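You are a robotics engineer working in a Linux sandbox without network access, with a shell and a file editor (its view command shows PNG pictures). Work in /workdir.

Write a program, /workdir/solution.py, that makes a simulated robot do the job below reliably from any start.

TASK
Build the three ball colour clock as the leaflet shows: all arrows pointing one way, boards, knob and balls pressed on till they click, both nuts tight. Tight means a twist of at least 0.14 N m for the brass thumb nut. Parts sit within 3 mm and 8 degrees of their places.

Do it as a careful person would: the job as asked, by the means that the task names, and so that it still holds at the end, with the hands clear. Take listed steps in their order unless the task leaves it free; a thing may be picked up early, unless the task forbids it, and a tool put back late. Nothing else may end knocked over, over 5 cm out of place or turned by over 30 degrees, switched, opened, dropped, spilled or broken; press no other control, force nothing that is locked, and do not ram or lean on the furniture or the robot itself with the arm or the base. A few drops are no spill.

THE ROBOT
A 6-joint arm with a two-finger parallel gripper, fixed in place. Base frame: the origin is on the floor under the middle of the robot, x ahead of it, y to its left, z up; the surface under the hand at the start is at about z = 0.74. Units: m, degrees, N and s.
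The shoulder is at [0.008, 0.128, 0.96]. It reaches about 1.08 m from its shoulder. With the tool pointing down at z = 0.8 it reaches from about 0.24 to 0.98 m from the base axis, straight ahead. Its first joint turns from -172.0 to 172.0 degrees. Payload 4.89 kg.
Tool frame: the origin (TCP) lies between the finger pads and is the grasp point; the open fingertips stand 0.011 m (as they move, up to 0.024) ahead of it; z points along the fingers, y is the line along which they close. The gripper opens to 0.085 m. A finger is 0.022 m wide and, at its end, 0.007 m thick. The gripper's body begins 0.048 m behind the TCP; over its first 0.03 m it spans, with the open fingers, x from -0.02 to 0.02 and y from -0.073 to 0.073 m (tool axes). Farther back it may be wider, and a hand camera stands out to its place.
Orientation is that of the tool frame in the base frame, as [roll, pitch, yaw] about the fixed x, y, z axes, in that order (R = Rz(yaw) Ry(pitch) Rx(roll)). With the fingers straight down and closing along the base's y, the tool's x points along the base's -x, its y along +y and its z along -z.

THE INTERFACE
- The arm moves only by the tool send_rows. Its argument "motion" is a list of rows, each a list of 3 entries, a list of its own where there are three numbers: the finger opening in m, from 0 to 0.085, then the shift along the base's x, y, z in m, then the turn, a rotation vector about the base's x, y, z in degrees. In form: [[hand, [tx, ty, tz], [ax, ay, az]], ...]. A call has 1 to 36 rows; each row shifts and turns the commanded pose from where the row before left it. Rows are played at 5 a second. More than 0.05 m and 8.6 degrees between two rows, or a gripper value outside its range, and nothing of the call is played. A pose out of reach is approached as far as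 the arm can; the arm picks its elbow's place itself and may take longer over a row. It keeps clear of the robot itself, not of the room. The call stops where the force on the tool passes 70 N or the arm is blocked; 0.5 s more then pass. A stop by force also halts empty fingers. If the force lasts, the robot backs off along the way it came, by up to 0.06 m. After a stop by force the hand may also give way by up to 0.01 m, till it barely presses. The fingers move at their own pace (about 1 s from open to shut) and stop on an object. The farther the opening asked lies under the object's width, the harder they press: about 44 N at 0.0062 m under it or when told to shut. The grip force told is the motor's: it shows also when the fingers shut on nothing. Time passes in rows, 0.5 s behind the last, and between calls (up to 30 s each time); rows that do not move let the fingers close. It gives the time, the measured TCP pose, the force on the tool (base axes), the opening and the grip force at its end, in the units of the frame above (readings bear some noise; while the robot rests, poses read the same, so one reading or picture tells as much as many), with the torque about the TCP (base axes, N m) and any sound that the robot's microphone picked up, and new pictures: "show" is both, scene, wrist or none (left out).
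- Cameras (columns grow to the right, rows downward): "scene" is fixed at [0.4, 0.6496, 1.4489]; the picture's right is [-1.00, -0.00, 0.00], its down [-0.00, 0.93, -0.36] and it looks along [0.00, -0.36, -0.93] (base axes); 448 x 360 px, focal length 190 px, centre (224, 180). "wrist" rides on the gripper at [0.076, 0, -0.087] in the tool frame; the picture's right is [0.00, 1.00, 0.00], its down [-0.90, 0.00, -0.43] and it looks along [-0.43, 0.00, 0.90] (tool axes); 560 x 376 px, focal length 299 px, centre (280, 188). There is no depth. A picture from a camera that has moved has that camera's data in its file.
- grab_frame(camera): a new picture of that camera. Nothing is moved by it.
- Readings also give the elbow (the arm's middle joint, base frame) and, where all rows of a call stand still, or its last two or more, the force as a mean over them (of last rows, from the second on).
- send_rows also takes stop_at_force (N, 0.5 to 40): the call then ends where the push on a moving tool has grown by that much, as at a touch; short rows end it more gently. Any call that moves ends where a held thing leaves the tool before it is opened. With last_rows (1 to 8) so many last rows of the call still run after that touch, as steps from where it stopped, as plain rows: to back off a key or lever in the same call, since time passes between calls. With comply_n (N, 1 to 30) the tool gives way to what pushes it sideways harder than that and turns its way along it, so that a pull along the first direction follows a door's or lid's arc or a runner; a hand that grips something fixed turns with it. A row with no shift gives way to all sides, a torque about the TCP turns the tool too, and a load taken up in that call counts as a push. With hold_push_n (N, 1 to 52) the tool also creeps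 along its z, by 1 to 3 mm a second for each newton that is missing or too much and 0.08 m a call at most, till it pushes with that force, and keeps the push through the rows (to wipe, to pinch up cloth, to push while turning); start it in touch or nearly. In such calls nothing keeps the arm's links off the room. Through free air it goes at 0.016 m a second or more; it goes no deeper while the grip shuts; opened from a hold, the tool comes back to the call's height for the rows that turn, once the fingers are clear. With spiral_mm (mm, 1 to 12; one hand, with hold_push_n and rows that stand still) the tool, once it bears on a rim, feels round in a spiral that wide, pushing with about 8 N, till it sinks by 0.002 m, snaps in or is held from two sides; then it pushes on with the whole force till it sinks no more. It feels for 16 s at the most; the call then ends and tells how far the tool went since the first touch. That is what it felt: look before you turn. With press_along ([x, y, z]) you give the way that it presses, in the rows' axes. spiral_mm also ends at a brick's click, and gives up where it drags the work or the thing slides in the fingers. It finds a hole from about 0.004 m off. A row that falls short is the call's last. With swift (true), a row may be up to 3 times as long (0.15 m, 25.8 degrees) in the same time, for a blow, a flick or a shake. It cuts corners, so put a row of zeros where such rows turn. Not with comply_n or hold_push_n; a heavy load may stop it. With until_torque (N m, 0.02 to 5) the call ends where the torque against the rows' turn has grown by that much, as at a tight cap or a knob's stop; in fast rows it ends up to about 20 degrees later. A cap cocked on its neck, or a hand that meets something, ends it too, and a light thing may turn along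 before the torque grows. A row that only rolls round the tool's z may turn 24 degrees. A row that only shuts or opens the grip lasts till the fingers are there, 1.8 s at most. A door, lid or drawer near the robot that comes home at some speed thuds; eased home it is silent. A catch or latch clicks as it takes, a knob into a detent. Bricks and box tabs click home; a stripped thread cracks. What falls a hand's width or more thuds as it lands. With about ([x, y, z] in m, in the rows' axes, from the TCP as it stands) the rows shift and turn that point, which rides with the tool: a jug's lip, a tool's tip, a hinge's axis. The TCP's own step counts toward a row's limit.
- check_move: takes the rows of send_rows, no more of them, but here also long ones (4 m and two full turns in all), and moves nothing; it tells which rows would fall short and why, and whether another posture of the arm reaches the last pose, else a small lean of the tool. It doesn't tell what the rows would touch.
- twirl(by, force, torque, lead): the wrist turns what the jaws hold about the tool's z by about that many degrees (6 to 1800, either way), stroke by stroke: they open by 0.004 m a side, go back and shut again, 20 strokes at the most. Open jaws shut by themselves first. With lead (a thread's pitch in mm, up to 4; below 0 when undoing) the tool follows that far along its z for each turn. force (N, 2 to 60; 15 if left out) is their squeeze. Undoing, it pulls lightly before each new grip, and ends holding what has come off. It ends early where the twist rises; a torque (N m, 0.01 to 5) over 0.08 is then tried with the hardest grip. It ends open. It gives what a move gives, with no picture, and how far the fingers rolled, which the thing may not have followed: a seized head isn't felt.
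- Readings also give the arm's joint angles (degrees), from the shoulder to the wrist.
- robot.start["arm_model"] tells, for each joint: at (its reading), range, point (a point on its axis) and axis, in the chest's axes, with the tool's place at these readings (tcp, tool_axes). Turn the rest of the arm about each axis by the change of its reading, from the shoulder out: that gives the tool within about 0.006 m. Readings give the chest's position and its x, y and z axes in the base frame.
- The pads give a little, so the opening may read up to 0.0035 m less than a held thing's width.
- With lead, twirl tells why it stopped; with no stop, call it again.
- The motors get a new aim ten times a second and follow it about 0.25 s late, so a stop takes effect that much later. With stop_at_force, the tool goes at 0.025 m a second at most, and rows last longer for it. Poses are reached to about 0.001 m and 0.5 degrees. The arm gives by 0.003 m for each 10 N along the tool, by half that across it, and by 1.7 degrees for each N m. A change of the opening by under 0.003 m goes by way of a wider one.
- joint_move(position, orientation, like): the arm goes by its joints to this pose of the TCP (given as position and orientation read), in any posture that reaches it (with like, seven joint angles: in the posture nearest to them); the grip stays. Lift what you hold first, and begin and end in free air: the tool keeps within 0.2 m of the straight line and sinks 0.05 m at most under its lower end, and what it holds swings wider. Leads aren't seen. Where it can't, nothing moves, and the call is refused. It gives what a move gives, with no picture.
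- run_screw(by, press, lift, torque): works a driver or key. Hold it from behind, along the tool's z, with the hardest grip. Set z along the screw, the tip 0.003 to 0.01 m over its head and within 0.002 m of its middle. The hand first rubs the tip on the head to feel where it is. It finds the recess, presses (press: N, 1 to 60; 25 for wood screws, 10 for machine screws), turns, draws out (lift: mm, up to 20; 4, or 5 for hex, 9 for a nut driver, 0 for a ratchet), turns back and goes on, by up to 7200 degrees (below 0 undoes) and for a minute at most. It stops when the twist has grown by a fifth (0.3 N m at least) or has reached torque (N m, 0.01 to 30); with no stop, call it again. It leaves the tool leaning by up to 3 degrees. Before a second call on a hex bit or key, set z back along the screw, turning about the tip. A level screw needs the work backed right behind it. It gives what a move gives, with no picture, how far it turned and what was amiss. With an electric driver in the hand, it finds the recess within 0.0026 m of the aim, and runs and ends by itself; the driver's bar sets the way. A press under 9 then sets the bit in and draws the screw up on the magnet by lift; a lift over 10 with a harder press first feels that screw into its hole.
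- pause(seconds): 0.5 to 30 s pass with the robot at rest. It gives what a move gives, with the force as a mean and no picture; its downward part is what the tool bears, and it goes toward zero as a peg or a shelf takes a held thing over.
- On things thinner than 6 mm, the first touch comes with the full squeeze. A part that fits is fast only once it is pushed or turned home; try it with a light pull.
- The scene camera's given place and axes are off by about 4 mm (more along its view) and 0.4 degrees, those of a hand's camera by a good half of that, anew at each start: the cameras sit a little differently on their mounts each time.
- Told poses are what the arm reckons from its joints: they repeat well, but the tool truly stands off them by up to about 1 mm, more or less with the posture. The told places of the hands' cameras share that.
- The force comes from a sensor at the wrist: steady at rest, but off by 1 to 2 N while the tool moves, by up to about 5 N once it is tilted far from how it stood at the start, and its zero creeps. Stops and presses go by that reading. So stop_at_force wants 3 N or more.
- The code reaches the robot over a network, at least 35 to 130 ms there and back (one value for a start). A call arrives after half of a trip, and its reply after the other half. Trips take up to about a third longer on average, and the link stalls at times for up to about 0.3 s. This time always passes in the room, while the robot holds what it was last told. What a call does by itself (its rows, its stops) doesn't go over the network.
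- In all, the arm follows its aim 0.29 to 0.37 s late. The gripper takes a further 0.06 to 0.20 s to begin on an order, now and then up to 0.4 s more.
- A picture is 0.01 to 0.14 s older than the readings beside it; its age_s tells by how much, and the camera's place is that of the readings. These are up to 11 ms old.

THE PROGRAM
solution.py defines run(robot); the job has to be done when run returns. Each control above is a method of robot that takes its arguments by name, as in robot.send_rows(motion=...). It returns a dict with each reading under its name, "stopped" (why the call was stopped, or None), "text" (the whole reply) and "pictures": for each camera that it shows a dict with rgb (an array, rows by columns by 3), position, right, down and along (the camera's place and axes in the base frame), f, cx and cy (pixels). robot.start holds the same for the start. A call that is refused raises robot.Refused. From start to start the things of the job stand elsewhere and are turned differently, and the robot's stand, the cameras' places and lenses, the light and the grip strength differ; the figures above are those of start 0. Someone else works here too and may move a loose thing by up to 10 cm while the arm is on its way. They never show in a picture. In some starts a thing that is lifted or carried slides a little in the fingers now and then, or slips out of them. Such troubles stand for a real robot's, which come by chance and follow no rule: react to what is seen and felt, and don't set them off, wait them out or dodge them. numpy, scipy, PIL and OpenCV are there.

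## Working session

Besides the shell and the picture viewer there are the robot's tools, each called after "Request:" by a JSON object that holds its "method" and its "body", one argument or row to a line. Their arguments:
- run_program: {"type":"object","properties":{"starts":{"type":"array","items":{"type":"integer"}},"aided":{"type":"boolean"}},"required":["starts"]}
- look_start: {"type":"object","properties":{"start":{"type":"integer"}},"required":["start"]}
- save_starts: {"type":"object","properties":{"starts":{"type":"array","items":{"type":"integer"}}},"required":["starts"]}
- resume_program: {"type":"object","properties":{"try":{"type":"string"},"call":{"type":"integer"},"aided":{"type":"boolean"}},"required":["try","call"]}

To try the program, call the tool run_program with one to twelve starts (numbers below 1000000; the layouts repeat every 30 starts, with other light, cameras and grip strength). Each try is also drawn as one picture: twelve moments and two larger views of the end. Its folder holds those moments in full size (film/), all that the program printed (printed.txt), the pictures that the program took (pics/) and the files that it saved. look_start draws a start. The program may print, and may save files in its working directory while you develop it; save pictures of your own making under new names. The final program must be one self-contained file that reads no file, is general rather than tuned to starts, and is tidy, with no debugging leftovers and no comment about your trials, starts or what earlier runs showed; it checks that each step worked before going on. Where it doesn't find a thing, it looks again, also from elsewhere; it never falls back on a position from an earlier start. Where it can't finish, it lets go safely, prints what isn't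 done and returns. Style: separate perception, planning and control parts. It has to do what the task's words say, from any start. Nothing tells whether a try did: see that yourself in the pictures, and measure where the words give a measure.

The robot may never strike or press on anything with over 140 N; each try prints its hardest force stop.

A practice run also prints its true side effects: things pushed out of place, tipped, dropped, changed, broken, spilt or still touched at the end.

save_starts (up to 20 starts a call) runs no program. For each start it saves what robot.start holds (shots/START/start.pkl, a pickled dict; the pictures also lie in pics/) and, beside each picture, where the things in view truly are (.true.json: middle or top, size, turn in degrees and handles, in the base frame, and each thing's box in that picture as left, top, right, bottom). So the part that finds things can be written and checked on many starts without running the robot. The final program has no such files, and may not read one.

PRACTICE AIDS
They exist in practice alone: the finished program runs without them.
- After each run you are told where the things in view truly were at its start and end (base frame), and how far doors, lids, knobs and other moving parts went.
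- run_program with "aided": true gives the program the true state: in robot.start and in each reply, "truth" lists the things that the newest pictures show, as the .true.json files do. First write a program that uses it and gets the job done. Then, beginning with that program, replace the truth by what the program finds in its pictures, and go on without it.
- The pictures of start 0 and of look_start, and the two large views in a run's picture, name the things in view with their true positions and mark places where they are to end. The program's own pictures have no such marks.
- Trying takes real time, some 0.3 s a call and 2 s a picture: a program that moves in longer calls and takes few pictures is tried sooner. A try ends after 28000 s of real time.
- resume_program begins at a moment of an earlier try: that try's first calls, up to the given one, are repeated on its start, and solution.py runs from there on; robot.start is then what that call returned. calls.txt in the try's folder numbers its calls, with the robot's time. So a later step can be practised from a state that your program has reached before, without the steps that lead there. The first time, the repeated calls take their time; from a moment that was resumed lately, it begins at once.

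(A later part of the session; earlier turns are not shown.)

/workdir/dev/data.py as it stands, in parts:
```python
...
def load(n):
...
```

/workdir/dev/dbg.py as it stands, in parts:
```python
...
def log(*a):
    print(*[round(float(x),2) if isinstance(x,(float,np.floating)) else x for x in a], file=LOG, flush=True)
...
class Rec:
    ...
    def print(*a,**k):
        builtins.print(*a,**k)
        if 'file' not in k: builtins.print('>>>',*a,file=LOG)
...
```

```bash
cd /workdir; cat src/f_find.py
```

```text
# ======================================================================== perception: finding things

class Chart:
    """A picture laid flat: what a view shows of a level rectangle about a pose, x to the right and y down the rows."""

    def __init__(self, view, frame, size, step):
        self.frame, self.step = frame, step
        self.half = (np.round(np.asarray(size) / step) - 1) / 2
        grid = np.stack(np.meshgrid(*(np.arange(2 * h + 1) for h in self.half)), -1)
        points = self.point(grid)
        self.pixels = view.pixel(points)
        self.rgb = view.sample(self.pixels)
        self.seen = view.shows(points, 1)

    def point(self, uv):
        xy = (np.asarray(uv, float) - self.half) * self.step
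        return self.frame(np.concatenate([xy, np.zeros_like(xy[..., :1])], -1))


def warmth(rgb):
    """High on wood, low on what is grey or white."""
    return (rgb[..., 0] - rgb[..., 2]) / (rgb.sum(-1) + 20)


def lightness(rgb):
    return np.log(rgb.sum(-1) + 20)


def find_outline(charts, feature, contrast, length, width, yaws=range(0, 180, 3)):
    """The level rectangle over whose edges a feature rises most, going outward, with a score of 1 at the most.

    Of a rectangle with no width only the edge on its -y side counts.
    """
    chart, found = charts[0], []
    maps = [np.where(c.seen, feature(c.rgb), np.nan).astype(np.float32) for c in charts]
    n, m = int(round(length / chart.step / 2)), int(round(width / chart.step / 2))
    for yaw in yaws:
        spin = cv2.getRotationMatrix2D(tuple(chart.half), float(yaw), 1.0)
        spun = np.array([cv2.warpAffine(f, spin, f.shape[::-1], borderValue=float("nan")) for f in maps])
        score = np.zeros(spun.shape[1:], np.float32)
        for axis, half, offset in ((0, n, m), (1, m, n))[:2 if m else 1]:
            rise = np.clip((np.roll(spun, -2, axis + 1) - np.roll(spun, 2, axis + 1)) / contrast, -1, 1)
            rise = np.nansum(rise, 0) / np.maximum(np.isfinite(rise).sum(0), 1)
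            along = ndimage.uniform_filter1d(rise, 2 * half + 1, 1 - axis, mode="constant") * half
            score += ndimage.shift(along, np.eye(2)[axis] * -offset, order=0) if m else 0
            score -= ndimage.shift(along, np.eye(2)[axis] * offset, order=0)
        v, u = np.unravel_index(score.argmax(), score.shape)
        found.append((score[v, u] / (2 * (n + m) if m else n), yaw, cv2.invertAffineTransform(spin) @ [u, v, 1]))
    score, yaw, uv = max(found, key=lambda f: f[0])
    return float(score), flat_pose(chart.point(uv), chart.frame.yaw + yaw)


def find_mat(views):
    """The mat's pose, or None."""
    charts = [Chart(view, flat_pose([0.45, 0.2, TABLE_HEIGHT + MAT_TOP]), (1.8, 1.8), 0.006) for view in views]
    score, pose = find_outline(charts, warmth, 0.1, 0.64, 0.28)
    if pose.R[:, 1] @ pose.p < 0:
        pose = pose @ flat_pose([0, 0, 0], 180)
    found = fit(SHAPES["mat"], pose.shifted(-MAT_TOP * Z), views, [10, 10, 0.1, 0.02, 0.02, 2], (6, 4, 2, 1.5))
    return found.pose if score > 0.6 else None


def find_leaflet(views, mat):
    """The pose of the leaflet's page, or None: its foot is a pale line on the wood behind the mat."""
    charts = [Chart(view, mat @ flat_pose([0, 0.27, 0]), (0.9, 0.26), 0.004) for view in views]
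    score, foot = find_outline(charts, warmth, 0.06, 0.42, 0.0, range(-24, 25, 2))
    page = foot @ Pose(turn(LEAFLET_LEAN * X))
    found = fit(SHAPES["page"], page, views, [30, 10, 1, 1, 0.3, 3], (12, 8, 4, 2), axes=foot.R)
    return found.pose if score > 0.5 else None


def find_base(views, mat):
    """The base's pose, or None: it is a white plate, and its sockets tell which way round it lies."""
    charts = [Chart(view, mat @ flat_pose([0, 0.03, 0.018]), (0.8, 0.56), 0.002) for view in views]
    plate = find_outline(charts, lambda rgb: -lightness(rgb), 0.4, 0.209, 0.116)[1].shifted(-0.01 * Z)
    found = max((fit(SHAPES["base"], plate @ flat_pose([0, 0, 0], yaw), views, [8, 8, 1, 0.5, 0.5, 3], (6, 4, 2, 1.5))
                 for yaw in (0, 180)), key=lambda f: f.support)
    return found.pose if found.support > 0.35 else None


def silhouette(view, things, floor):
    """The pixels that these things cover."""
    mask = np.zeros(view.rgb.shape[:2], np.uint8)
    for thing in things:
        for solid in thing.shape.solids:
            points = thing.pose(solid.skin(0.012))
            points[:, 2] = np.maximum(points[:, 2], floor)
            points = points[view.camera.local(points)[:, 2] > 0.02]
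            if len(points) > 2:
                cv2.fillConvexPoly(mask, cv2.convexHull(np.round(view.pixel(points)).astype(np.int32)), 1)
    return mask > 0


def grown(mask, pixels):
    return cv2.dilate(mask.astype(np.uint8), np.ones((2 * pixels + 1,) * 2, np.uint8)) > 0


def oddness(rgb, behind, grain=0.11):
    """Over 1 where a pixel is neither its background nor a shadow on it."""
    change = np.log(rgb + 12) - np.log(behind + 12)
    lighter = change.mean(-1)
    tint = np.linalg.norm(change - lighter[..., None], axis=-1)
    return np.maximum(tint / (grain + 0.15 * np.maximum(-lighter, 0)), np.maximum(lighter / 0.2, -lighter / 0.6))


class Backdrop:
    """What a view would show of the bare mat and table, and which of its pixels stand out from that."""

    def __init__(self, view, bench):
        self.view = view
        uv = np.stack(np.meshgrid(*(np.arange(n) for n in view.size)), -1)
        top, low = (np.abs(bench.mat.local(view.at_height(uv, bench.table + z)) - [0, y, 0])
                    for z, y in ((MAT_TOP, 0), (0, 0.15)))
        mat = (top[..., :2] < [0.32, 0.14]).all(-1)
        table = (low[..., :2] < [0.57, 0.343]).all(-1) & ~mat
        known = [bench.fittings()] + bench.clock()
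        known += [] if bench.leaflet is None else [Thing("leaflet", bench.leaflet)]
        fingers = cv2.resize(view.fingers, tuple(view.size), interpolation=cv2.INTER_NEAREST) < 1
        self.bare = (mat | table) & ~grown(silhouette(view, known, bench.table), 2) & ~grown(fingers, 4)
        slab = silhouette(view, [Thing("slab", bench.mat)], bench.table)
        seam = grown(slab, 3) & grown(~mat, 3)
        shades = np.log(cv2.GaussianBlur(view.smooth, (0, 0), 0.8) + 12)
        self.sharp = np.linalg.norm(np.gradient(shades, axis=(0, 1)), axis=(0, 3)) > 0.07
        layers = [self._smooth(mask & self.bare & ~seam, colour) for mask, colour in ((mat, GREY), (table, WOOD))]
        self.behind = np.where(mat[..., None], *layers)
        self.light = self.behind / np.where(mat[..., None], GREY, WOOD).astype(np.float32)
        self.evened = view.smooth / self.light
        odd = oddness(view.smooth, self.behind, np.where(mat, 0.075, 0.11))
        odd[seam] = np.min([oddness(view.smooth[seam], (s * layers[0][seam] + (1 - s) * layers[1][seam]) * shade)
                            for s in (0, 0.5, 1) for shade in (1, 0.45)], 0)
        self.odd = cv2.morphologyEx(((odd > 1) & self.bare).astype(np.uint8), cv2.MORPH_OPEN, np.ones((3, 3))) > 0
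        self.odd = cv2.morphologyEx(self.odd.astype(np.uint8), cv2.MORPH_CLOSE, np.ones((5, 5))) > 0

    def _smooth(self, mask, nominal):
        """The colour of one surface all over the picture, with the things on it left out."""
        rgb, mask = self.view.smooth[::4, ::4], mask[::4, ::4]
        typical = np.median(rgb[mask], 0) if mask.sum() > 30 else np.array(nominal, np.float32) * rgb.mean() / 130
        colour = np.broadcast_to(typical, rgb.shape)
        busy = grown(self.sharp, 4)[::4, ::4] | (oddness(rgb, typical * rgb.sum(-1, keepdims=True) / typical.sum()) > 1.5)
        for sigmas in ((14,), (14, 7), (7, 4), (4,)):
            weight = (mask & ~busy).astype(np.float32)[..., None]
            for sigma in sigmas:
                blurred, trust = cv2.GaussianBlur(np.dstack([rgb * weight, weight]), (0, 0), sigma), 0.5 / sigma ** 2
                colour = (blurred[..., :3] + trust * colour) / (blurred[..., 3:] + trust)
            busy = grown(mask & (oddness(rgb, colour) > 0.9), 1)
        return cv2.resize(colour.astype(np.float32), tuple(self.view.size))

    def spots(self, things, floor):
        """The patches that stand out and are none of these things: their middles, areas (m2) and pixels."""
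        left = self.odd & ~grown(silhouette(self.view, things, floor), 3)
        labels, count = ndimage.label(cv2.morphologyEx(left.astype(np.uint8), cv2.MORPH_OPEN, np.ones((4, 4))))
        found = []
        for i in range(1, count + 1):
            pixels = np.argwhere(labels == i)[:, ::-1]
            middle = self.view.at_height(pixels.mean(0), floor + 0.013)
            depth = self.view.camera.local(middle)[2]
            area = len(pixels) * (depth / self.view.f) ** 2 * depth / np.linalg.norm(middle - self.view.eye)
            if area > 70e-6 and self.sharp[labels == i].sum() > 1.5 * np.sqrt(len(pixels)):
                found.append((middle, area, pixels))
        return sorted(found, key=lambda f: -f[1])


def lying(kind, R, point, floor):
    """A part turned by R, with its middle over a point and its lowest corner at this height."""
    shape = SHAPES[kind]
    pose = Pose(R, point - R @ shape.middle)
    return pose.shifted((floor - pose(shape.skin)[:, 2].min()) * Z)


def stances(kind, point, bench, upset):
    """The ways in which a part may lie at a point: upright, on the level or on the mat's edge; or else upset."""
    floor = bench.ground(point)
    yaws = [turn(Z * yaw) for yaw in range(0, 360, 8 if kind == "blue" else 12 if kind in BOARDS else 15)]
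    turns = yaws if kind in BOARDS else [np.eye(3)]
    if upset:
        sideways = [yaw @ turn(roll * X) for yaw in yaws for roll in ((90, 270) if kind in BOARDS else (90,))]
        turns = (sideways + [R @ turn(180 * X) for R in turns] * (kind != "spacer")) * (kind != "ball")
    poses = [lying(kind, R, point, floor) for R in turns]
    place = bench.mat.local(point)[:2]
    for axis in np.flatnonzero(np.abs(np.abs(place) - [0.32, 0.14]) < 0.5 * SHAPES[kind].size[0] + 0.01):
        hinge = np.cross(Z, bench.mat.R[:, axis] * np.sign(place[axis]))
        leans = () if upset or kind == "ball" else (10,) if kind == "blue" else (17, 34) if kind in BOARDS else (20, 45)
        poses += [lying(kind, turn(hinge * lean) @ R, point, bench.table) for R in turns for lean in leans]
        if floor > bench.table and kind not in BOARDS:
            poses += [lying(kind, R, point, bench.table) for R in turns]
    return poses


def painted(view, shape, pose):
    """A small picture of a shape: its pixels, which of them it covers, and their colours."""
    corners = view.pixel(pose(shape.skin))
    uv = np.stack(np.meshgrid(*(np.arange(a - 1, b + 2) for a, b in
                                zip(np.floor(corners.min(0)), np.ceil(corners.max(0))))), -1)
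    depth, colour = shape.cast(pose.local(view.eye), view.ray(uv.reshape(-1, 2)) @ pose.R)
    return uv, np.isfinite(depth).reshape(uv.shape[:2]), colour.reshape(*uv.shape[:2], 3)


def sweep(shape, pose, views, slack):
    """Slides a shape level by up to slack, to where the pictures' edges run as its own; gives a score and the pose."""
    middle, score, count = pose(shape.middle), 0.0, 0
    step = max(1.4 * min(np.linalg.norm(view.eye - middle) / view.f for view in views), slack / 12)
    shifts = np.stack(np.meshgrid(*[spread(-slack, slack, step)] * 2, 0), -1).reshape(-1, 3)
    for view in views:
        edges = Edges(view, shape, pose)
        if len(edges.uv):
            some = slice(None, None, 1 + len(edges.uv) // 90)
            moves = (view.pixel(middle + shifts) - view.pixel(middle)).astype(np.float32)
            (u, v), uv = edges.normal[some].T, edges.uv[some].astype(np.float32)
            grid = [uv[:, i] + moves[:, i, None] for i in (0, 1)]
            grain = [cv2.remap(term, *grid, cv2.INTER_LINEAR) for term in view.grain]
            score, count = score + grain[0] @ (u * u - v * v) + grain[1] @ (2 * u * v), count + len(u)
    return (score.max() / count, pose.shifted(shifts[score.argmax()])) if count else (0.0, pose)


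def kinship(seen, drawn):
    """Whether pixels have these colours on the whole, from 0 to 1; glare may have washed them out."""
    tints = [(c - c.mean(1, keepdims=True)).mean(0) / (c.mean() + 20) for c in (seen, drawn)]
    faded = np.clip(tints[0] @ tints[1] / (tints[1] @ tints[1] + 1e-3), 0.3 if seen.mean() < 130 else 0.0, 1.5)
    miss = np.linalg.norm(tints[0] - faded * tints[1]) / (0.15 + 0.15 * np.linalg.norm(tints[0]))
    return float(np.exp(-0.5 * miss ** 2) * np.clip(0.6 + faded, 0, 1) ** (np.linalg.norm(tints[1]) > 0.2))


def likeness(backdrop, thing):
    """How well a thing's colours and extent agree with a view, from 0 to 1."""
    view = backdrop.view
    uv, covered, colour = painted(view, thing.shape, thing.pose)
    covered &= view.sample(uv, backdrop.bare.astype(np.float32)) > 0.5
    if covered.sum() < 20:
        return 0.5
    filled = view.sample(uv, backdrop.odd.astype(np.float32))[covered].mean()
    return kinship(view.sample(uv, backdrop.evened)[covered], colour[covered]) * (0.4 + 0.6 * filled)


def settle(kind, pose, views, bench, others=()):
    """Fits a loose part to the views, and lays it level unless they show it leaning."""
    shape, loose = SHAPES[kind], (1e-3 if kind == "ball" else 8)
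    reaches = (9, 6, 4, 2) if kind in ("ball", "bar", "blue") else (4, 3, 2, 1.5)
    found = fit(shape, pose, views, [6, 6, 2.5, loose, loose, 10], reaches, others=others)
    axis = found.pose.R[:, np.abs(found.pose.R[2]).argmax()]
    up = Z * np.sign(axis[2])
    middle = found.pose(shape.middle)
    flat = lying(kind, turn_between(axis, up) @ found.pose.R, middle, bench.ground(middle))
    if angle(axis, up) < 16 and abs(flat(shape.middle)[2] - middle[2]) < 0.004:
        level_fit = fit(shape, flat, views, [3, 3, 0.2, 0.05, 0.05, 5], (2.5, 1.5), others=others)
        if level_fit.support > found.support - 0.03:
            return level_fit
    return found


def judge(kind, pose, backdrops, bench):
    """A part fitted from this first guess, with its merit from 0 to 1."""
    near = [t for t in bench.clock() if t.shape.distance(t.pose.local([pose.p]))[0] < 0.045]
    found = settle(kind, pose, [b.view for b in backdrops], bench, near)
    thing = Thing(kind, found.pose)
    thing.merit = found.support * np.sqrt(np.mean([likeness(b, thing) for b in backdrops])) * (found.count > 15)
    return thing


def recognise(spot, backdrops, bench, kinds, enough, tumbled=ROUND):
    """The part that best explains a spot in the first of these views; or None. Tumbled kinds may lie upset."""
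    point, _, pixels = spot
    first, views = backdrops[0], [b.view for b in backdrops]
    colours = first.evened[pixels[:, 1], pixels[:, 0]]
    extent = np.ptp(first.view.at_height(pixels, point[2]), axis=0).max()
    chances = {}
    for kind in kinds:
        _, covered, colour = painted(first.view, SHAPES[kind], lying(kind, np.eye(3), point, bench.table))
        share, kin = covered.sum() / len(pixels), kinship(colours, colour[covered])
        if share < 0.5 or share < 5 and kin > 0.02:
            chances[kind] = (kin + 0.05) * min(share, 1 / share)
    kinds = sorted(chances, key=chances.get, reverse=True)
    best, best_rank = None, 0.0
    for kind, upset in [(kind, False) for kind in kinds] + [(kind, True) for kind in kinds if kind in tumbled]:
        slack = np.clip(abs(extent - SHAPES[kind].size[0]) / 2, 0.008, 0.03)
        matches = [sweep(SHAPES[kind], pose, views[:2], slack) for pose in stances(kind, point, bench, upset)]
        matches.sort(key=lambda m: -m[0] * usual(m[1]))
        for score, pose in matches[:3]:
            if score > 0.75 * matches[0][0] and likeness(first, Thing(kind, pose)) > 0.06:
                thing = judge(kind, pose, backdrops, bench)
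                explained = grown(silhouette(first.view, [thing], 0), 2)[pixels[:, 1], pixels[:, 0]].mean()
                rank = thing.merit * min(1.0, explained + 0.1) * usual(thing.pose)
                best, best_rank = (thing, rank) if rank > best_rank else (best, best_rank)
        if best_rank > enough:
            break
    return best


def usual(pose):
    """Parts mostly stand upright: a weight in favour of that."""
    return 1.0 if pose.tilt < 3 else 0.92


def settle_bar(pose, views, bench):
    """Fits the bar from several rolls about its length, and lays it flat if it lies so."""
    shape = SHAPES["bar"]
    rough = fit(shape, pose, views, [6, 6, 4, 8, 3, 3], (8, 5, 3), axes=pose.R).pose
    rolled = [rough.turned(turn(roll * rough.R[:, 0]), rough(0.003 * Z)) for roll in (0, -9, 9, -17, 17)]
    found = max((fit(shape, p, views, [3, 3, 2, 3, 2, 2], (3, 2, 1.5), axes=p.R) for p in rolled), key=lambda f: f.support)
    flat = lying("bar", turn(Z * found.pose.yaw), found.pose(shape.middle), bench.ground(found.pose.p))
    if found.pose.tilt < 2.5 and abs(flat.p[2] - found.pose.p[2]) < 0.002:
        found = fit(shape, flat, views, [3, 3, 0.03, 0.01, 0.01, 2], (2.5, 1.5))
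    return Thing("bar", found.pose, merit=found.support * (found.count > 100))


def find_bar(backdrops, bench):
    """The bar, or None: it is a dark strip that may lie level or slope from a rail or the mat's edge."""
    views = [b.view for b in backdrops]
    charts = [Chart(view, bench.mat @ flat_pose([0, 0.06, 0.017]), (1.1, 0.52), 0.003) for view in views]
    for chart, backdrop in zip(charts, backdrops):
        chart.seen &= backdrop.view.sample(chart.pixels, backdrop.bare.astype(np.float32)) > 0.5
    strips = [find_outline(some, lightness, 0.35, 0.216, 0.038) for some in [charts] + [[c] for c in charts]]
    fits = []
    for _, strip in sorted(strips, key=lambda s: -s[0])[:3]:
        for lift, slope in ((0.001, 0), (-0.012, 0), (-0.004, 5), (-0.004, -5)):
            pose = (strip @ Pose(turn(slope * Y))).shifted(lift * Z)
            fits.append(fit(SHAPES["bar"], pose, views, [8, 8, 5, 10, 4, 3], (8, 5, 3, 2, 1.5), axes=strip.R))
    found = settle_bar(max(fits, key=lambda f: f.support * (f.count > 100)).pose, views, bench)
    return found if found.merit > 0.4 else None


def find_parts(backdrops, bench, kinds, known=(), tumbled=ROUND, region=(0 * Z, np.inf)):
    """The loose parts in these views, other than those known; the region is a middle and a radius."""
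    found = []
    for backdrop in backdrops:
        tried = []
        while True:
            spots = [spot for spot in backdrop.spots([*known, *found], bench.table)
                     if gap(spot[0], region[0]) < region[1] and all(gap(spot[0], p) > 0.006 for p in tried)]
            if not spots:
                break
            point = spots[0][0]
            tried.append(point)
            others = sorted((b for b in backdrops if b is not backdrop and b.view.shows(point, 12)),
                            key=lambda b: np.linalg.norm(b.view.eye - point))
            thing = recognise(spots[0], [backdrop] + others[:2], bench, kinds, 0.56, tumbled)
            if thing and thing.merit > 0.3 and all(t.shape.distance(t.pose.local([thing.middle]))[0] > 0.004
                                                   for t in [*known, *found]):
                found.append(thing)
    return found


def examine(backdrops, bench, guess, known=(), tumbled=ROUND):
    """The part that lies where one was thought to be, recognised afresh in each of these close views."""
    if guess.kind == "bar":
        bar = settle_bar(guess.pose, [b.view for b in backdrops], bench)
        return bar if bar.merit > 0.55 else max(bar, find_bar(backdrops, bench) or bar, key=lambda t: t.merit)
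    found = [judge(guess.kind, guess.pose, backdrops, bench)]
    for backdrop in backdrops:
        aim = backdrop.view.pixel(guess.middle)
        spots = [s for s in backdrop.spots(known, bench.table) if np.linalg.norm(s[2] - aim, axis=1).min() < 12]
        if spots and max(t.merit for t in found) < 0.62:
            in_turn = [backdrop] + [b for b in backdrops if b is not backdrop]
            found += filter(None, [recognise(spots[0], in_turn, bench, SMALL, 0.66, tumbled)])
    best = max(found, key=lambda t: t.merit * usual(t.pose) * t.shape.size[0] ** 0.25)
    if best.kind in BOARDS:
        reverse = judge(best.kind, best.pose @ flat_pose([0, 0, 0], 180), backdrops, bench)
        best, worse = sorted((best, reverse), key=lambda t: -t.merit)
        best.merit = min(best.merit, 0.42 + 2 * (best.merit - worse.merit))
    return best


def is_there(backdrops, bench, thing):
    """Whether a part is still where it was, as far as these views can tell."""
    seeing = [b for b in backdrops if b.view.shows(thing.middle, 15)]
    return not seeing or judge(thing.kind, thing.pose, seeing, bench).merit > 0.28


def find_hole(views, centre):
    """The direction of a ball's hole, a dark disc, from its centre; None if no view shows it."""
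    radius, best, found = SHAPES["ball"].solids[0].radius, 0.2, None
    holes = unit(Block(0, 0, 30, 30, -15, 15).skin(0.0008))
    u = unit(np.cross(holes, [0.31, 0.83, 0.07]))[:, None]
    a = np.radians(np.arange(0, 360, 30))[:, None]
    around = np.cos(a) * u + np.sin(a) * np.cross(holes[:, None], u)
    for view in views:
        toward = unit(view.eye - centre)
        near = holes @ toward > np.cos(np.radians(66))
        rings = [holes[near, None] * np.cos(r) + around[near] * np.sin(r) for r in np.radians([6, 12, 20.5])]
        shade = [lightness(view.sample(view.pixel(centre + radius * ring_))) for ring_ in rings]
        rim = np.where(rings[2] @ toward > 0.3, shade[2] - shade[1], np.nan)
        contrast = np.minimum(np.nanpercentile(rim, 20, axis=1), np.median(shade[2], 1) - shade[0].mean(1))
        if contrast.max() > best:
            best, found = contrast.max(), holes[near][contrast.argmax()]
    return found


DIRECTIONS = unit(Block(0, 0, 30, 30, -15, 15).skin(0.003))


def with_hole(ball, before, views):
    """A ball turned as its hole lies, by these views and by what was known of it before."""
    R, unseen = (before.pose.R, before.unseen) if before.kind == "ball" else (np.eye(3), None)
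    hole = find_hole(views, ball.pose.p)
    toward = np.array([unit(view.eye - ball.pose.p) for view in views])
    if hole is not None:
        R, unseen = turn_between(-Z, hole), None
    elif unseen is not None:
        unseen = unseen[(unseen @ R.T @ toward.T).max(1) < np.cos(np.radians(55))]
        if not len(unseen):
            R, unseen = np.eye(3), None
    elif (toward @ -R[:, 2]).max() > np.cos(np.radians(45)):
        R = np.eye(3)
    return Thing("ball", Pose(R, ball.pose.p), merit=ball.merit, unseen=unseen)


def find_held(view, held):
    """How a part really sits in the fingers, which centre it but may let it slide; with the picture's support."""
    fits = []
    for x, z in ((0, 0), (0, 4), (0, -3), (4, 0), (-4, 0), (0, 8)):
        pose = view.tool @ held.pose.shifted(np.array([x, 0, z]) * MM)
        spin = 1e-3 if held.kind == "ball" else 1
        fits.append(fit(held.shape, pose, [view], [1.5, 0.4, 0.8, spin, 3 * spin, 1.5 * spin], (5, 3, 2, 1.5),
                        axes=view.tool.R))
        if fits[0].support > 0.55:
            break
    best = max(fits, key=lambda f: f.support + 0.06 * (f is fits[0]))
    return view.tool.inverse() @ best.pose, best.support


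def track_base(views, bench, doubt, others=()):
    """Fits the base, with the parts on it, to new views."""
    whole = Group([Thing("base", Pose())] + bench.fitted)
    reaches = (4, 2.5, 1.5) if doubt < 2 else (12, 8, 4, 2.5, 1.5)
    return fit(whole, bench.base, views, [doubt, doubt, 0.1 * doubt, 0.05 * doubt, 0.05 * doubt, doubt / 2], reaches,
               others=others)
```

```bash
cd /workdir; ls runs | tail -5; grep -n -A22 "^left nut" runs/020_start6/log.txt | cut -c1-220 | head -60; grep -n -B1 -A0 "tighten\|twirl\|started" runs/020_start5/log.txt | cut -c1-220 | grep -v "^--" | head -40
```

```text
018_start9
019_start5
019_start6
020_start5
020_start6
136:left nut t = 624.9 call 318
137-  inspect nut -> nut 0.77 tilt 0 T: [ 0.2  0.2 -0.2] yaw 0 tilt 0
138-  grasp direct pitch 0 off 0.0 cost 0.0 margin 6.0 at [-0.16 -0.12  0.01]
139-  last look [-0.23  0.35 -0.01  0.   -0.01  0.  ] 0.72 133
140-  gripped 22.1 21.1 22.2 [0.9, -0.5, -0.3] [0.  0.  0.5]
141-  held [ 0.05 -0.03  0.6  -0.    2.02  0.  ] 0.44 T: [-0.5  0.3 -0.1] yaw 0 tilt 0
142-  held [-0.09 -0.06 -0.03 -0.1  -2.57 -0.  ] 0.64 T: [-0.2 -0.1 -1.1] yaw 0 tilt 2
143-  base [ 0.   -0.23 -0.08 -0.02 -0.03 -0.28] 0.81 690
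144-  aimed [-0.09  0.57 -0.02 -0.07 -0.06 -0.12]
145-  touch 6.7 entry 10.0 [0.6, -1.8, -0.1] 
146-  started [-0.37 -0.01  5.98] [0.2, -2.2, 4.2] [0.13 0.09 0.  ]
147-  twirl 2.1  134.2 strokes: 7
148-  twirl 4.9  153.9 strokes: 6
149-   !  the twist at the wrist rose to the torque asked for
150-  twirl 5.3 the twist at the wrist rose to the torque asked for -37.2 stopped: the twist at the wrist rose to the torque asked for
151-   !  stopped in row 5: the torque grew by the amount asked; the commanded pose is now the measu
152-  tighten 0.2 stopped in row 5: the torque grew by the 3.8 [ 0.03  0.16 -0.03] 23.0
153-   !  stopped in row 6: the torque grew by the amount asked; the commanded pose is now the measu
154-  tighten 0.2 stopped in row 6: the torque grew by the 4.3 [ 0.05  0.29 -0.05] 22.8
155-  base [-0.24  0.05  0.07  0.01  0.02  0.3 ] 0.68 1058
156-  measured [ 0.12  0.26  0.43  1.22  0.   -0.03] 0.72 fast True T: [-0.1  0.4 -0.4] yaw 0 tilt 0
157-right nut t = 856.8 call 364
158-  inspect nut -> nut 0.84 tilt 0 T: [ 0.6  0.  -0.1] yaw 0 tilt 0
151-  touch 6.7 entry 10.0 [0.2, 0.3, 0.5] 
152:  started [-0.11 -0.17  6.21] [-0.3, -0.1, 2.8] [-0.07 -0.02  0.03]
153:  twirl 0.7  134.1 strokes: 7
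154:  twirl 3.3  153.7 strokes: 6
155-   !  the twist at the wrist rose to the torque asked for
156:  twirl 2.9 the twist at the wrist rose to the torque asked for -34.0 stopped: the twist at the wrist rose to the torque asked for
168-  touch 6.5 entry 10.0 [0.8, -0.3, 0.2] 
169:  started [-0.07 -0.66  6.06] [2.0, -1.0, 5.0] [-0.04  0.06  0.02]
170:  twirl 2.0  148.0 strokes: 7
171:  twirl 3.8  147.8 strokes: 6
172-   !  the twist at the wrist rose to the torque asked for
173:  twirl 3.8 the twist at the wrist rose to the torque asked for 58.9 stopped: the twist at the wrist rose to the torque asked for
174-   !  stopped in row 3: the torque grew by the amount asked; the commanded pose is now the measu
175:  tighten 0.2 stopped in row 3: the torque grew by the 1.0 [-0.06  0.05 -0.2 ] 43.9
176-   !  stopped in row 3: the torque grew by the amount asked; the commanded pose is now the measu
177:  tighten 0.2 stopped in row 3: the torque grew by the 0.9 [-0.05  0.14 -0.22] 43.1
```

```bash
cd /workdir; cat src/d_view.py src/e_fit.py | cut -c1-140 | head -210
```

```text
# ======================================================================== perception: pictures and edges

class View:
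    """A picture with its camera. The camera's axes are right, down and along."""

    def __init__(self, picture, tool=None, opening=None, mount=None):
        self.rgb = np.asarray(picture["rgb"])
        axes = np.column_stack([picture["right"], picture["down"], picture["along"]])
        self.told = Pose(Rotation.from_matrix(axes).as_matrix(), picture["position"])
        if tool is not None:
            self.told = tool @ LENS
        self.f, self.centre = float(picture["f"]), np.array([picture["cx"], picture["cy"]]) - 0.5
        self.size = np.array(self.rgb.shape[1::-1])
        self.tool, self.opening = tool, opening
        self.smooth = cv2.GaussianBlur(self.rgb.astype(np.float32), (0, 0), 0.6)
        self.mount(mount or Pose())
        self.fingers = self._finger_depth()

    def mount(self, correction):
        """Sets how the camera really sits, against its told place."""
        self.camera = self.told @ correction
        self.eye = self.camera.p

    def grain(self):
        """Which way the edges run at each pixel (as a vector at twice the angle), 1 long at a sharp edge."""
        dv, du = np.gradient(np.log(self.smooth + 25), axis=(0, 1))
        strength = (du * du + dv * dv).sum(2) + 0.07 ** 2
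        return [cv2.GaussianBlur(term.sum(2) / strength, (0, 0), 0.5) for term in (du * du - dv * dv, 2 * du * dv)]

    def pixel(self, points):
        q = self.camera.local(points)
        return self.centre + self.f * q[..., :2] / np.maximum(q[..., 2:], 1e-4)

    def ray(self, uv):
        xy = (np.asarray(uv, float) - self.centre) / self.f
        return unit(np.concatenate([xy, np.ones_like(xy[..., :1])], -1) @ self.camera.R.T)

    def at_height(self, uv, z):
        rays = self.ray(uv)
        return self.eye + rays * (z - self.eye[2]) / np.minimum(rays[..., 2:], -1e-3)

    def sample(self, uv, image=None):
        uv = np.asarray(uv, np.float32)
        grid = uv.reshape(-1, uv.shape[-2], 2)
        found = cv2.remap(self.smooth if image is None else image, grid, None, cv2.INTER_LINEAR,
                          borderMode=cv2.BORDER_REPLICATE)
        return found.reshape(uv.shape[:-1] + found.shape[2:])

    def shows(self, points, border=3):
        """Whether these points are inside the picture and not behind the fingers."""
        uv = self.pixel(points)
        inside = ((uv > border) & (uv < self.size - 1 - border)).all(-1)
        i = np.clip(uv / 4, 0, np.array(self.fingers.shape[::-1]) - 1).astype(int)
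        return inside & (self.fingers[i[..., 1], i[..., 0]] > np.linalg.norm(points - self.eye, axis=-1) + 2 * MM)

    def _finger_depth(self):
        """A coarse depth picture of the robot's own fingers."""
        u, v = np.meshgrid(np.arange(1.5, self.size[0], 4), np.arange(1.5, self.size[1], 4))
        if self.tool is None:
            return np.full(u.shape, np.inf)
        rays = self.ray(np.stack([u, v], -1).reshape(-1, 2)) @ self.tool.R
        depth, _ = finger_shape(self.opening).cast(self.tool.local(self.eye), rays, False)
        return ndimage.minimum_filter(depth.reshape(u.shape), 3)


class Edges:
    """The edges of a shape at a pose that a view should show, and where the picture has them."""

    def __init__(self, view, shape, pose, others=()):
        self.view = view
        eye = pose.local(view.eye)
        points, tangents = shape.edges(eye)
        world = pose(points)
        reach = np.linalg.norm(points - eye, axis=1)
        keep = view.shows(world) & (shape.cast(eye, unit(points - eye), False)[0] > reach - 0.4 * MM)
        if others:
            keep &= Group(others).cast(view.eye, unit(world - view.eye), False)[0] > reach - 1.5 * MM
        world, n = world[keep], keep.sum()
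        uv = view.pixel(world)
        along = view.pixel(world + MM * tangents[keep] @ pose.R.T) - uv
        normal = unit(along)[:, ::-1] * [1, -1]
        depth, colour = shape.cast(eye, view.ray(np.vstack([uv + 0.8 * normal, uv - 0.8 * normal])) @ pose.R)
        free = np.isinf(depth).reshape(2, n)
        colour[np.isinf(depth)] = GROUND
        change = colour[:n] - colour[n:]
        outline = free.any(0)
        useful = ((np.linalg.norm(change, axis=1) > 35) | outline) & ~free.all(0)
        useful &= np.linalg.norm(along, axis=1) > 0.25 * MM * view.f / reach[keep]
        self.points = points[keep][useful]
        self.uv, self.normal, self.change = uv[useful], normal[useful], unit(change[useful])
        shading = (unit(colour[:n]) * unit(colour[n:])).sum(1) > 0.9999
        self.unsigned = ((outline | shading & (pose.tilt > 25)) & (colour.max(1).reshape(2, n).min(0) > 60))[useful]

    def slopes(self, offsets):
        """The picture's contrast across each edge, at these pixel offsets (evenly spaced by half a pixel)."""
        steps = np.concatenate([[offsets[0] - 1, offsets[0] - 0.5], offsets, [offsets[-1] + 0.5, offsets[-1] + 1]])
        line = self.uv[:, None] + steps[None, :, None] * self.normal[:, None]
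        beside = self.normal[:, None, ::-1] * [1, -1]
        profile = sum(self.view.sample(line + k * beside) for k in (-1, 0, 1)) / 3
        slope = profile[:, 4:] - profile[:, :-4]
        signed = np.einsum("nkc,nc->nk", slope, self.change)
        return np.where(self.unsigned[:, None], np.linalg.norm(slope, axis=2), signed)

    def search(self, reach):
        """Sets offset (pixels along the normal) and strength (0 to 1) of the likeliest edge within reach."""
        if not len(self.uv):
            self.offset = self.strength = np.zeros(0)
            return self
        offsets = np.arange(-np.ceil(reach) - 0.5, np.ceil(reach) + 0.6, 0.5)
        s = self.slopes(offsets)
        mid = s[:, 1:-1]
        peak = (mid >= s[:, :-2]) & (mid > s[:, 2:]) & (mid > 0)
        merit = peak * np.sqrt(np.abs(mid)) * np.exp(-0.5 * (offsets[1:-1] / (0.8 * reach)) ** 2)
        rows, k = np.arange(len(s)), merit.argmax(1) + 1
        a, b, c = s[rows, k - 1], s[rows, k], s[rows, k + 1]
        self.offset = offsets[k] + 0.25 * np.clip((a - c) / np.minimum(a - 2 * b + c, -1e-6), -1, 1)
        self.strength = peak[rows, k - 1] * np.clip((b - 5) / 20, 0, 1)
        self.target = self.uv + self.offset[:, None] * self.normal
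        return self

    def misfit(self, pose):
        """How far off each edge is at this pose, in pixels, and how that changes as its point moves."""
        view, world = self.view, pose(self.points)
        q = view.camera.local(world)
        error = ((view.pixel(world) - self.target) * self.normal).sum(1)
        lean = -(self.normal * q[:, :2]).sum(1, keepdims=True) / q[:, 2:]
        return error, (view.f / q[:, 2:] * np.hstack([self.normal, lean])) @ view.camera.R.T, world


class Fit:
    """A pose that has been fitted to pictures, and how well the pictures bear it out."""

    def __init__(self, pose, edges):
        self.pose, self.edges = pose, edges
        self.count = sum(len(e.uv) for e in edges)
        met = [np.minimum(1, 2 * e.strength) * np.exp(-0.5 * (e.offset / 0.8) ** 2) for e in edges]
        self.shares = [float(m.mean()) if len(m) else 0.0 for m in met]
        self.support = float(np.concatenate(met).sum() / max(self.count, 1))


def nudged(pose, step):
    """The pose moved by a step of millimetres and degrees."""
    return Pose(turn(step[3:]) @ pose.R, pose.p + step[:3] * MM)


def departure(pose, home):
    return np.concatenate([(pose.p - home.p) / MM, turn_vector(pose.R @ home.R.T)])


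def rates(pull, lever):
    """How errors change with a step, from how they change as their points move."""
    return np.hstack([pull * MM, np.cross(lever, pull) * np.pi / 180])


def fit(shape, pose, views, doubt, reaches=(4, 2.5, 1.5), axes=None, home=None, others=()):
    """Moves a shape till its edges lie on those of the pictures.

    doubt tells how far (3 times mm, 3 times degrees, along the given axes) the pose may be from home.
    """
    home = home or pose
    frame = np.kron(np.eye(2), np.eye(3) if axes is None else axes)
    belief = frame @ np.diag(1.0 / np.square(doubt)) @ frame.T
    for reach in reaches:
        edges = [Edges(view, shape, pose, others).search(reach) for view in views]
        for _ in range(3):
            H, g = belief.copy(), belief @ departure(pose, home)
            for e in edges:
                if len(e.uv):
                    error, pull, world = e.misfit(pose)
                    J, weight = rates(pull, world - pose.p), 0.5 * e.strength / (1 + (error / (0.3 * reach)) ** 2)
                    H, g = H + J.T @ (J * weight[:, None]), g + J.T @ (weight * error)
            pose = nudged(pose, -np.linalg.solve(H, g))
    return Fit(pose, [Edges(view, shape, pose, others).search(1.5) for view in views])


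def calibrate(shape, pose, views, mount):
    """Fits the camera's mount together with a thing that it has seen from several sides."""
    belief = np.diag(1.0 / np.square([50, 50, 20, 3, 3, 20, 3, 3, 3, 0.3, 0.3, 0.3]))
    home = pose
    for reach in (9, 6, 4, 2.5, 1.5, 1.5):
        edges = [Edges(view, shape, pose).search(reach) for view in views]
        for _ in range(3):
            H, g = belief.copy(), belief @ np.concatenate([departure(pose, home), departure(mount, Pose())])
            for e in edges:
                if len(e.uv):
                    error, pull, world = e.misfit(pose)
                    axes = e.view.told.R
                    J = np.hstack([rates(pull, world - pose.p), -rates(pull @ axes, (world - e.view.eye) @ axes)])
                    weight = 0.1 * e.strength / (1 + (error / (0.4 * reach)) ** 2)
                    H, g = H + J.T @ (J * weight[:, None]), g + J.T @ (weight * error)
            step = -np.linalg.solve(H, g)
            pose, mount = nudged(pose, step[:6]), nudged(mount, step[6:])
            for view in views:
                view.mount(mount)
    return Fit(pose, [Edges(view, shape, pose).search(1.5) for view in views]), mount
```

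```bash
cd /workdir; ls runs/020_start6 runs/020_start6/film | head -40; python3 - <<'E'
import pickle,numpy as np
for s in (6,5):
    L=pickle.load(open(f'runs/020_start{s}/log.pkl','rb'))
    idx=[i for i,c in enumerate(L) if i and (c[0]=='twirl' or 'until_torque' in c[1])]
    show=sorted(set(j for i in idx for j in (i-1,i,i+1)))
    for i in show:
        n,k,o=L[i]
        print(s,i,n,{a:b for a,b in k.items() if a!='motion'},len(k.get('motion',[])),o['time'],np.round(o['position'],4),o['orientation'],o['ft_force'],o['ft_torque'],o['gripper_width'],o['finger_force'],str(o['stopped'])[:30])
L=pickle.load(open(f'runs/020_start6/log.pkl','rb'))
i=[i for i,c in enumerate(L) if i and c[0]=='twirl']
print(L[i[0]][2]['text']); print(L[i[2]][2]['text'])
E
```

```text
runs/020_start6:
calls.txt
film
film.png
log.pkl
log.txt
pics
printed.txt
solution.py

runs/020_start6/film:
00_0s.png
01_41s.png
02_100s.png
03_128s.png
04_185s.png
05_270s.png
06_375s.png
07_518s.png
08_748s.png
09_902s.png
10_1110s.png
11_1279s.png
6 347 send_rows {'stop_at_force': 6} 3 684.3 [0.4792 0.6975 0.8146] [-180.0, -0.1, -164.6] [0.6, 0.1, -0.4] [-0.03, 0.1, -0.01] 0.0282 0.1 None
6 348 twirl {'by': 1000, 'force': 15, 'torque': 0.12, 'lead': 1.0} 0 748.2 [0.479  0.6972 0.8126] [179.3, 0.3, 95.5] [0.4, -0.8, 0.0] [0.11, 0.07, -0.01] 0.0326 0.0 None
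6 349 twirl {'by': 1000, 'force': 15, 'torque': 0.12, 'lead': 1.0} 0 810.9 [0.479  0.6981 0.8098] [179.4, 0.0, 75.8] [0.8, -0.5, 0.3] [0.07, 0.13, -0.01] 0.0336 0.0 None
6 350 twirl {'by': 1000, 'force': 15, 'torque': 0.12, 'lead': 1.0} 0 833.2 [0.4788 0.6976 0.8094] [-179.3, 0.0, -93.1] [1.3, -0.5, 0.0] [0.06, 0.21, -0.02] 0.0336 0.0 the twist at the wrist rose to
6 351 send_rows {} 2 834.8 [0.4788 0.6976 0.8095] [-179.3, 0.0, -93.1] [0.7, -0.4, -0.1] [0.05, 0.14, -0.02] 0.0211 23.1 None
6 352 send_rows {'until_torque': 0.2} 36 837.1 [0.4789 0.6976 0.8095] [-179.5, 0.0, -96.9] [0.9, -0.1, -0.1] [0.03, 0.16, -0.03] 0.0218 23.0 stopped in row 5: the torque g
6 353 send_rows {} 2 838.7 [0.4789 0.6976 0.8095] [-179.5, 0.0, -96.9] [1.4, -1.1, 0.0] [0.14, 0.22, 0.0] 0.0288 0.0 None
6 355 send_rows {} 2 841.4 [0.4788 0.6976 0.8095] [-179.5, 0.0, -92.9] [1.0, -0.4, -0.5] [0.05, 0.22, 0.0] 0.0211 22.9 None
6 356 send_rows {'until_torque': 0.2} 36 843.9 [0.4789 0.6976 0.8095] [-179.6, -0.1, -97.2] [2.3, -0.3, -0.2] [0.05, 0.29, -0.05] 0.0218 22.8 stopped in row 6: the torque g
6 357 send_rows {} 2 845.2 [0.4789 0.6976 0.8095] [-179.6, -0.1, -97.2] [1.0, -0.7, -0.4] [0.1, 0.17, -0.01] 0.0288 0.1 None
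6 393 send_rows {'stop_at_force': 6} 3 917.5 [0.6149 0.5621 0.8138] [179.9, 0.1, -76.1] [1.2, -0.6, 0.4] [0.08, 0.2, -0.02] 0.0282 0.1 None
6 394 twirl {'by': 1000, 'force': 15, 'torque': 0.12, 'lead': 1.0} 0 981.7 [0.6145 0.5614 0.8123] [180.0, 0.9, -175.6] [0.8, -0.1, -0.4] [0.02, 0.14, -0.02] 0.0326 0.1 None
6 395 twirl {'by': 1000, 'force': 15, 'torque': 0.12, 'lead': 1.0} 0 1052.9 [0.6144 0.5612 0.8088] [179.7, 0.8, 165.2] [1.2, -0.3, -0.4] [0.05, 0.19, -0.01] 0.0326 0.1 the twist at the wrist rose to
6 396 send_rows {} 2 1054.4 [0.6144 0.5612 0.8089] [179.7, 0.8, 165.2] [1.0, -0.5, 0.2] [0.05, 0.15, -0.03] 0.0211 23.2 None
6 397 send_rows {'until_torque': 0.2} 36 1056.9 [0.6145 0.5612 0.8088] [179.8, 0.8, 161.3] [1.2, -0.3, -0.1] [0.03, 0.21, -0.06] 0.0218 23.2 stopped in row 5: the torque g
6 398 send_rows {} 2 1058.3 [0.6145 0.5612 0.8088] [179.8, 0.8, 161.4] [1.4, -0.2, -0.3] [0.02, 0.22, -0.01] 0.0288 0.1 None
6 400 send_rows {} 2 1061.1 [0.6145 0.5612 0.8088] [179.8, 0.8, 165.2] [0.8, -1.0, 0.4] [-0.01, 0.18, -0.02] 0.0211 23.1 None
6 401 send_rows {'until_torque': 0.2} 36 1063.7 [0.6145 0.5613 0.8088] [179.9, 0.9, 161.0] [0.7, 0.2, 0.1] [-0.08, 0.17, -0.05] 0.0218 22.8 stopped in row 6: the torque g
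6 402 send_rows {} 2 1065.0 [0.6145 0.5613 0.8088] [179.9, 0.9, 161.0] [1.7, 0.0, -0.2] [0.0, 0.27, -0.02] 0.0288 0.1 None
5 387 send_rows {'stop_at_force': 6} 3 789.6 [0.3723 0.5199 0.814 ] [179.9, 0.1, -168.4] [0.5, 0.1, 0.4] [-0.01, 0.07, -0.01] 0.0284 0.1 None
5 388 twirl {'by': 1000, 'force': 15, 'torque': 0.12, 'lead': 1.0} 0 855.2 [0.3723 0.5198 0.8133] [-179.6, 0.0, 92.1] [0.2, 0.0, 0.1] [-0.01, 0.03, 0.01] 0.0324 0.1 None
5 389 twirl {'by': 1000, 'force': 15, 'torque': 0.12, 'lead': 1.0} 0 919.1 [0.3723 0.5195 0.8107] [-179.6, -0.4, 72.3] [0.5, -0.3, -0.4] [0.04, 0.06, -0.01] 0.0324 0.1 None
5 390 twirl {'by': 1000, 'force': 15, 'torque': 0.12, 'lead': 1.0} 0 942.8 [0.3723 0.5194 0.8111] [179.8, 0.4, -100.0] [0.0, 0.4, 0.0] [-0.04, -0.01, 0.0] 0.0324 0.0 the twist at the wrist rose to
5 391 send_rows {} 2 944.2 [0.3723 0.5194 0.8111] [179.8, 0.4, -99.9] [-0.1, 0.1, 0.0] [0.0, -0.02, 0.0] 0.0392 0.1 None
5 426 send_rows {'stop_at_force': 6} 3 1018.2 [0.5089 0.3848 0.8139] [-179.7, -0.2, 158.3] [0.1, 0.3, 0.3] [-0.04, 0.02, 0.0] 0.0284 0.1 None
5 427 twirl {'by': 1000, 'force': 15, 'torque': 0.12, 'lead': 1.0} 0 1083.3 [0.5088 0.3845 0.8122] [-179.5, -0.8, 59.2] [0.0, 0.3, 0.2] [-0.04, 0.01, -0.01] 0.0327 0.0 None
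5 428 twirl {'by': 1000, 'force': 15, 'torque': 0.12, 'lead': 1.0} 0 1147.9 [0.5083 0.3847 0.8104] [-179.9, -0.7, 59.5] [0.3, 0.5, -0.1] [-0.08, 0.04, -0.01] 0.0327 0.0 None
5 429 twirl {'by': 1000, 'force': 15, 'torque': 0.12, 'lead': 1.0} 0 1171.9 [0.5085 0.3846 0.8104] [179.5, -0.4, 148.3] [0.6, 0.7, 0.1] [-0.1, 0.09, -0.02] 0.0332 0.0 the twist at the wrist rose to
5 430 send_rows {} 2 1173.7 [0.5085 0.3846 0.8104] [179.5, -0.4, 148.3] [-0.1, 1.0, 0.3] [-0.06, 0.0, 0.03] 0.0213 43.6 None
5 431 send_rows {'until_torque': 0.2} 36 1174.9 [0.5085 0.3846 0.8104] [179.5, -0.4, 147.3] [0.4, 0.3, -0.3] [-0.06, 0.05, -0.2] 0.0213 43.9 stopped in row 3: the torque g
5 432 send_rows {} 2 1176.5 [0.5085 0.3847 0.8104] [179.5, -0.4, 148.0] [0.4, 0.3, 0.2] [-0.03, 0.07, 0.0] 0.0284 0.1 None
5 434 send_rows {} 2 1179.6 [0.5085 0.3846 0.8105] [179.6, -0.4, 148.0] [0.6, 0.4, -0.8] [-0.19, 0.0, 0.0] 0.0213 43.8 None
5 435 send_rows {'until_torque': 0.2} 36 1180.8 [0.5085 0.3847 0.8105] [179.6, -0.4, 147.1] [1.4, 1.1, 0.1] [-0.05, 0.14, -0.22] 0.0213 43.1 stopped in row 3: the torque g
5 436 send_rows {} 2 1182.4 [0.5085 0.3847 0.8105] [179.6, -0.4, 147.8] [0.4, 0.7, -0.4] [-0.09, 0.06, 0.0] 0.0284 0.2 None
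time: 748.2
position: [0.479, 0.6972, 0.8126]
orientation: [179.3, 0.3, 95.5]
ft_force: [0.4, -0.8, 0.0]
mean force: [0.17, -1.0, -0.17]
ft_torque: [0.11, 0.07, -0.01]
gripper_width: 0.0326
finger_force: 0.0
joint angles: [49.7, 53.7, 0.0, 60.0, 114.0, 90.7, 134.2]
elbow: [0.2758, 0.2661, 1.2121]
chest position: [-0.0, -0.0001, 0.9601]
chest axes: [[1.0, 0.0, 0.0], [0.0, 1.0, 0.0], [0.0, 0.0, 1.0]]
fingers rolled: 1000.0
strokes: 7
time: 833.2
position: [0.4788, 0.6976, 0.8094]
orientation: [-179.3, 0.0, -93.1]
ft_force: [1.3, -0.5, 0.0]
mean force: [1.06, -0.64, -0.04]
ft_torque: [0.06, 0.21, -0.02]
gripper_width: 0.0336
finger_force: 0.0
joint angles: [49.7, 53.8, 0.0, 60.3, 114.5, 90.5, -37.2]
elbow: [0.2771, 0.2661, 1.2111]
chest position: [-0.0, -0.0001, 0.9601]
chest axes: [[1.0, 0.0, 0.0], [0.0, 1.0, 0.0], [0.0, 0.0, 1.0]]
fingers rolled: 38.0
strokes: 2
stopped: the twist at the wrist rose to the torque asked for
```

```bash
cd /workdir; ls runs | tr '\n' ' '; for d in runs/015* runs/016*; do echo $d; head -60 $d/printed.txt | cut -c1-200; done
```

```text
002_start1 004_start0 005_start15 006_start15 007_start15 008_start10 008_start26 009_start13 010_start28 011_start28 012_start58 013_start28 014_start28 015_start28 016_start28 017_start0 017_start15 018_start1 018_start10 018_start14 018_start16 018_start19 018_start2 018_start22 018_start29 018_start3 018_start4 018_start7 018_start9 019_start5 019_start6 020_start5 020_start6 runs/015_start28
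zero (np.float64(-0.0016666666666666663), np.float64(0.006871842709362768))
      [([0.491, 0.502, 0.769], -45.0, 0, [0.748, 0.791]), ([0.444, 0.591, 0.788], -94.0, 0, [0.781, 0.795])]
grip (np.float64(0.030000000000000002), np.float64(0.00816496580927726)) 0.0216 [0.5 0.4 0.5]
0 -93.2 T [2.75 3.11] 0.022 [-0.8  0.2  1.1]
1 -99.4 T [-1.5   1.12] 0.022 [1.2 0.2 0.8]
2 -105.5 T [-4.5  0.5] 0.0216 [-0.4 -0.3  2. ]
      [([0.491, 0.502, 0.769], -45.0, 0, [0.748, 0.791]), ([0.444, 0.591, 0.788], -94.0, 0, [0.781, 0.795])]
3 -111.1 T [5.75 1.09] 0.0212 [-0.1  0.6  0.7]
4 -117.3 T [7.75 2.17] 0.0216 [0.  0.  1.1]
5 -123.1 T [2.75 1.64] 0.022 [ 0.8 -0.2  1.1]
      [([0.491, 0.502, 0.769], -45.0, 0, [0.748, 0.791]), ([0.444, 0.591, 0.788], -95.0, 0, [0.781, 0.795])]
6 -129.3 T [-0.75  1.79] 0.022 [0.5 0.  0.8]
7 -135.4 T [-3.5   2.06] 0.0216 [0.3 0.1 1. ]
8 -141.0 T [7.   1.22] 0.0212 [0.2 1.1 1.1]
      [([0.491, 0.502, 0.769], -45.0, 0, [0.748, 0.791]), ([0.444, 0.591, 0.788], -95.0, 0, [0.781, 0.795])]
9 -147.2 T [10.    1.22] 0.0216 [0.2 0.  1.4]
10 -153.3 T [4.5 0.5] 0.022 [-0.4 -0.1  1.5]
11 -159.6 T [0.75 1.64] 0.022 [-1.1  3.3  1. ]
      [([0.491, 0.502, 0.769], -45.0, 0, [0.748, 0.791]), ([0.444, 0.591, 0.788], -95.0, 0, [0.781, 0.795])]
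runs/016_start28
STOP stopped in row 2: the torque grew by the amount asked; the commanded pose is now the measured one []
2 0.1 T0 0.01 turned 0.5 T -0.05 stopped in row 2: the torque grew by the amount asked; the commanded pose is now the measured one [-45.0, -94.0]
STOP stopped in row 3: the torque grew by the amount asked; the commanded pose is now the measured one []
2 0.13 T0 0.0 turned 1.0 T -0.07 stopped in row 3: the torque grew by the amount asked; the commanded pose is now the measured one [-45.0, -94.0]
STOP stopped in row 2: the torque grew by the amount asked; the commanded pose is now the measured one []
2 0.15 T0 0.02 turned 0.4 T -0.07 stopped in row 2: the torque grew by the amount asked; the commanded pose is now the measured one [-45.0, -94.0]
STOP stopped in row 14: the torque grew by the amount asked; the commanded pose is now the measured one []
2 0.17 T0 0.02 turned 25.1 T -0.05 stopped in row 14: the torque grew by the amount asked; the commanded pose is now the measured one [-45.0, -95.0]
STOP stopped in row 14: the torque grew by the amount asked; the commanded pose is now the measured one []
2 0.19 T0 0.0 turned 26.0 T -0.04 stopped in row 14: the torque grew by the amount asked; the commanded pose is now the measured one [-45.0, -95.0]
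2 0.22 T0 0.0 turned 59.8 T 0.16 None [-45.0, -96.0]
STOP stopped in row 2: the torque grew by the amount asked; the commanded pose is now the measured one []
7.5 0.1 T0 -0.01 turned 1.7 T -0.04 stopped in row 2: the torque grew by the amount asked; the commanded pose is now the measured one [-45.0, -96.0]
STOP stopped in row 2: the torque grew by the amount asked; the commanded pose is now the measured one []
7.5 0.13 T0 0.0 turned 1.9 T -0.06 stopped in row 2: the torque grew by the amount asked; the commanded pose is now the measured one [-45.0, -96.0]
STOP stopped in row 6: the torque grew by the amount asked; the commanded pose is now the measured one []
7.5 0.15 T0 0.0 turned 25.8 T -0.06 stopped in row 6: the torque grew by the amount asked; the commanded pose is now the measured one [-45.0, -96.0]
STOP stopped in row 6: the torque grew by the amount asked; the commanded pose is now the measured one []
7.5 0.17 T0 0.01 turned 28.1 T 0.02 stopped in row 6: the torque grew by the amount asked; the commanded pose is now the measured one [-45.0, -97.0]
STOP stopped in row 6: the torque grew by the amount asked; the commanded pose is now the measured one []
7.5 0.19 T0 0.01 turned 26.8 T -0.03 stopped in row 6: the torque grew by the amount asked; the commanded pose is now the measured one [-45.0, -97.0]
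7.5 0.22 T0 0.03 turned 59.4 T 0.2 None [-45.0, -97.0]
  twirl 0.14: t=747.0 z=811.6 F=[0.5 0.2 0.4] T=[-0.02  0.04  0.  ] w=32.8 g=0.1 ['fingers rolled: 29.0', 'strokes: 2', 'stopped: the twist at the wrist rose to the torque asked for']
[-45.0, -97.0]
  twirl 0.16: t=764.8 z=811.5 F=[-0.1  0.3  1. ] T=[-0.08 -0.03  0.  ] w=33.2 g=0.0 ['fingers rolled: 120.0', 'strokes: 3']
[-45.0, -98.0]
  twirl 0.18: t=779.6 z=811.5 F=[0.  0.2 0.8] T=[-0.04 -0.01  0.02] w=33.6 g=0.0 ['fingers rolled: 44.0', 'strokes: 2', 'stopped: the twist at the wrist rose to the torque asked for']
[-45.0, -98.0]
```

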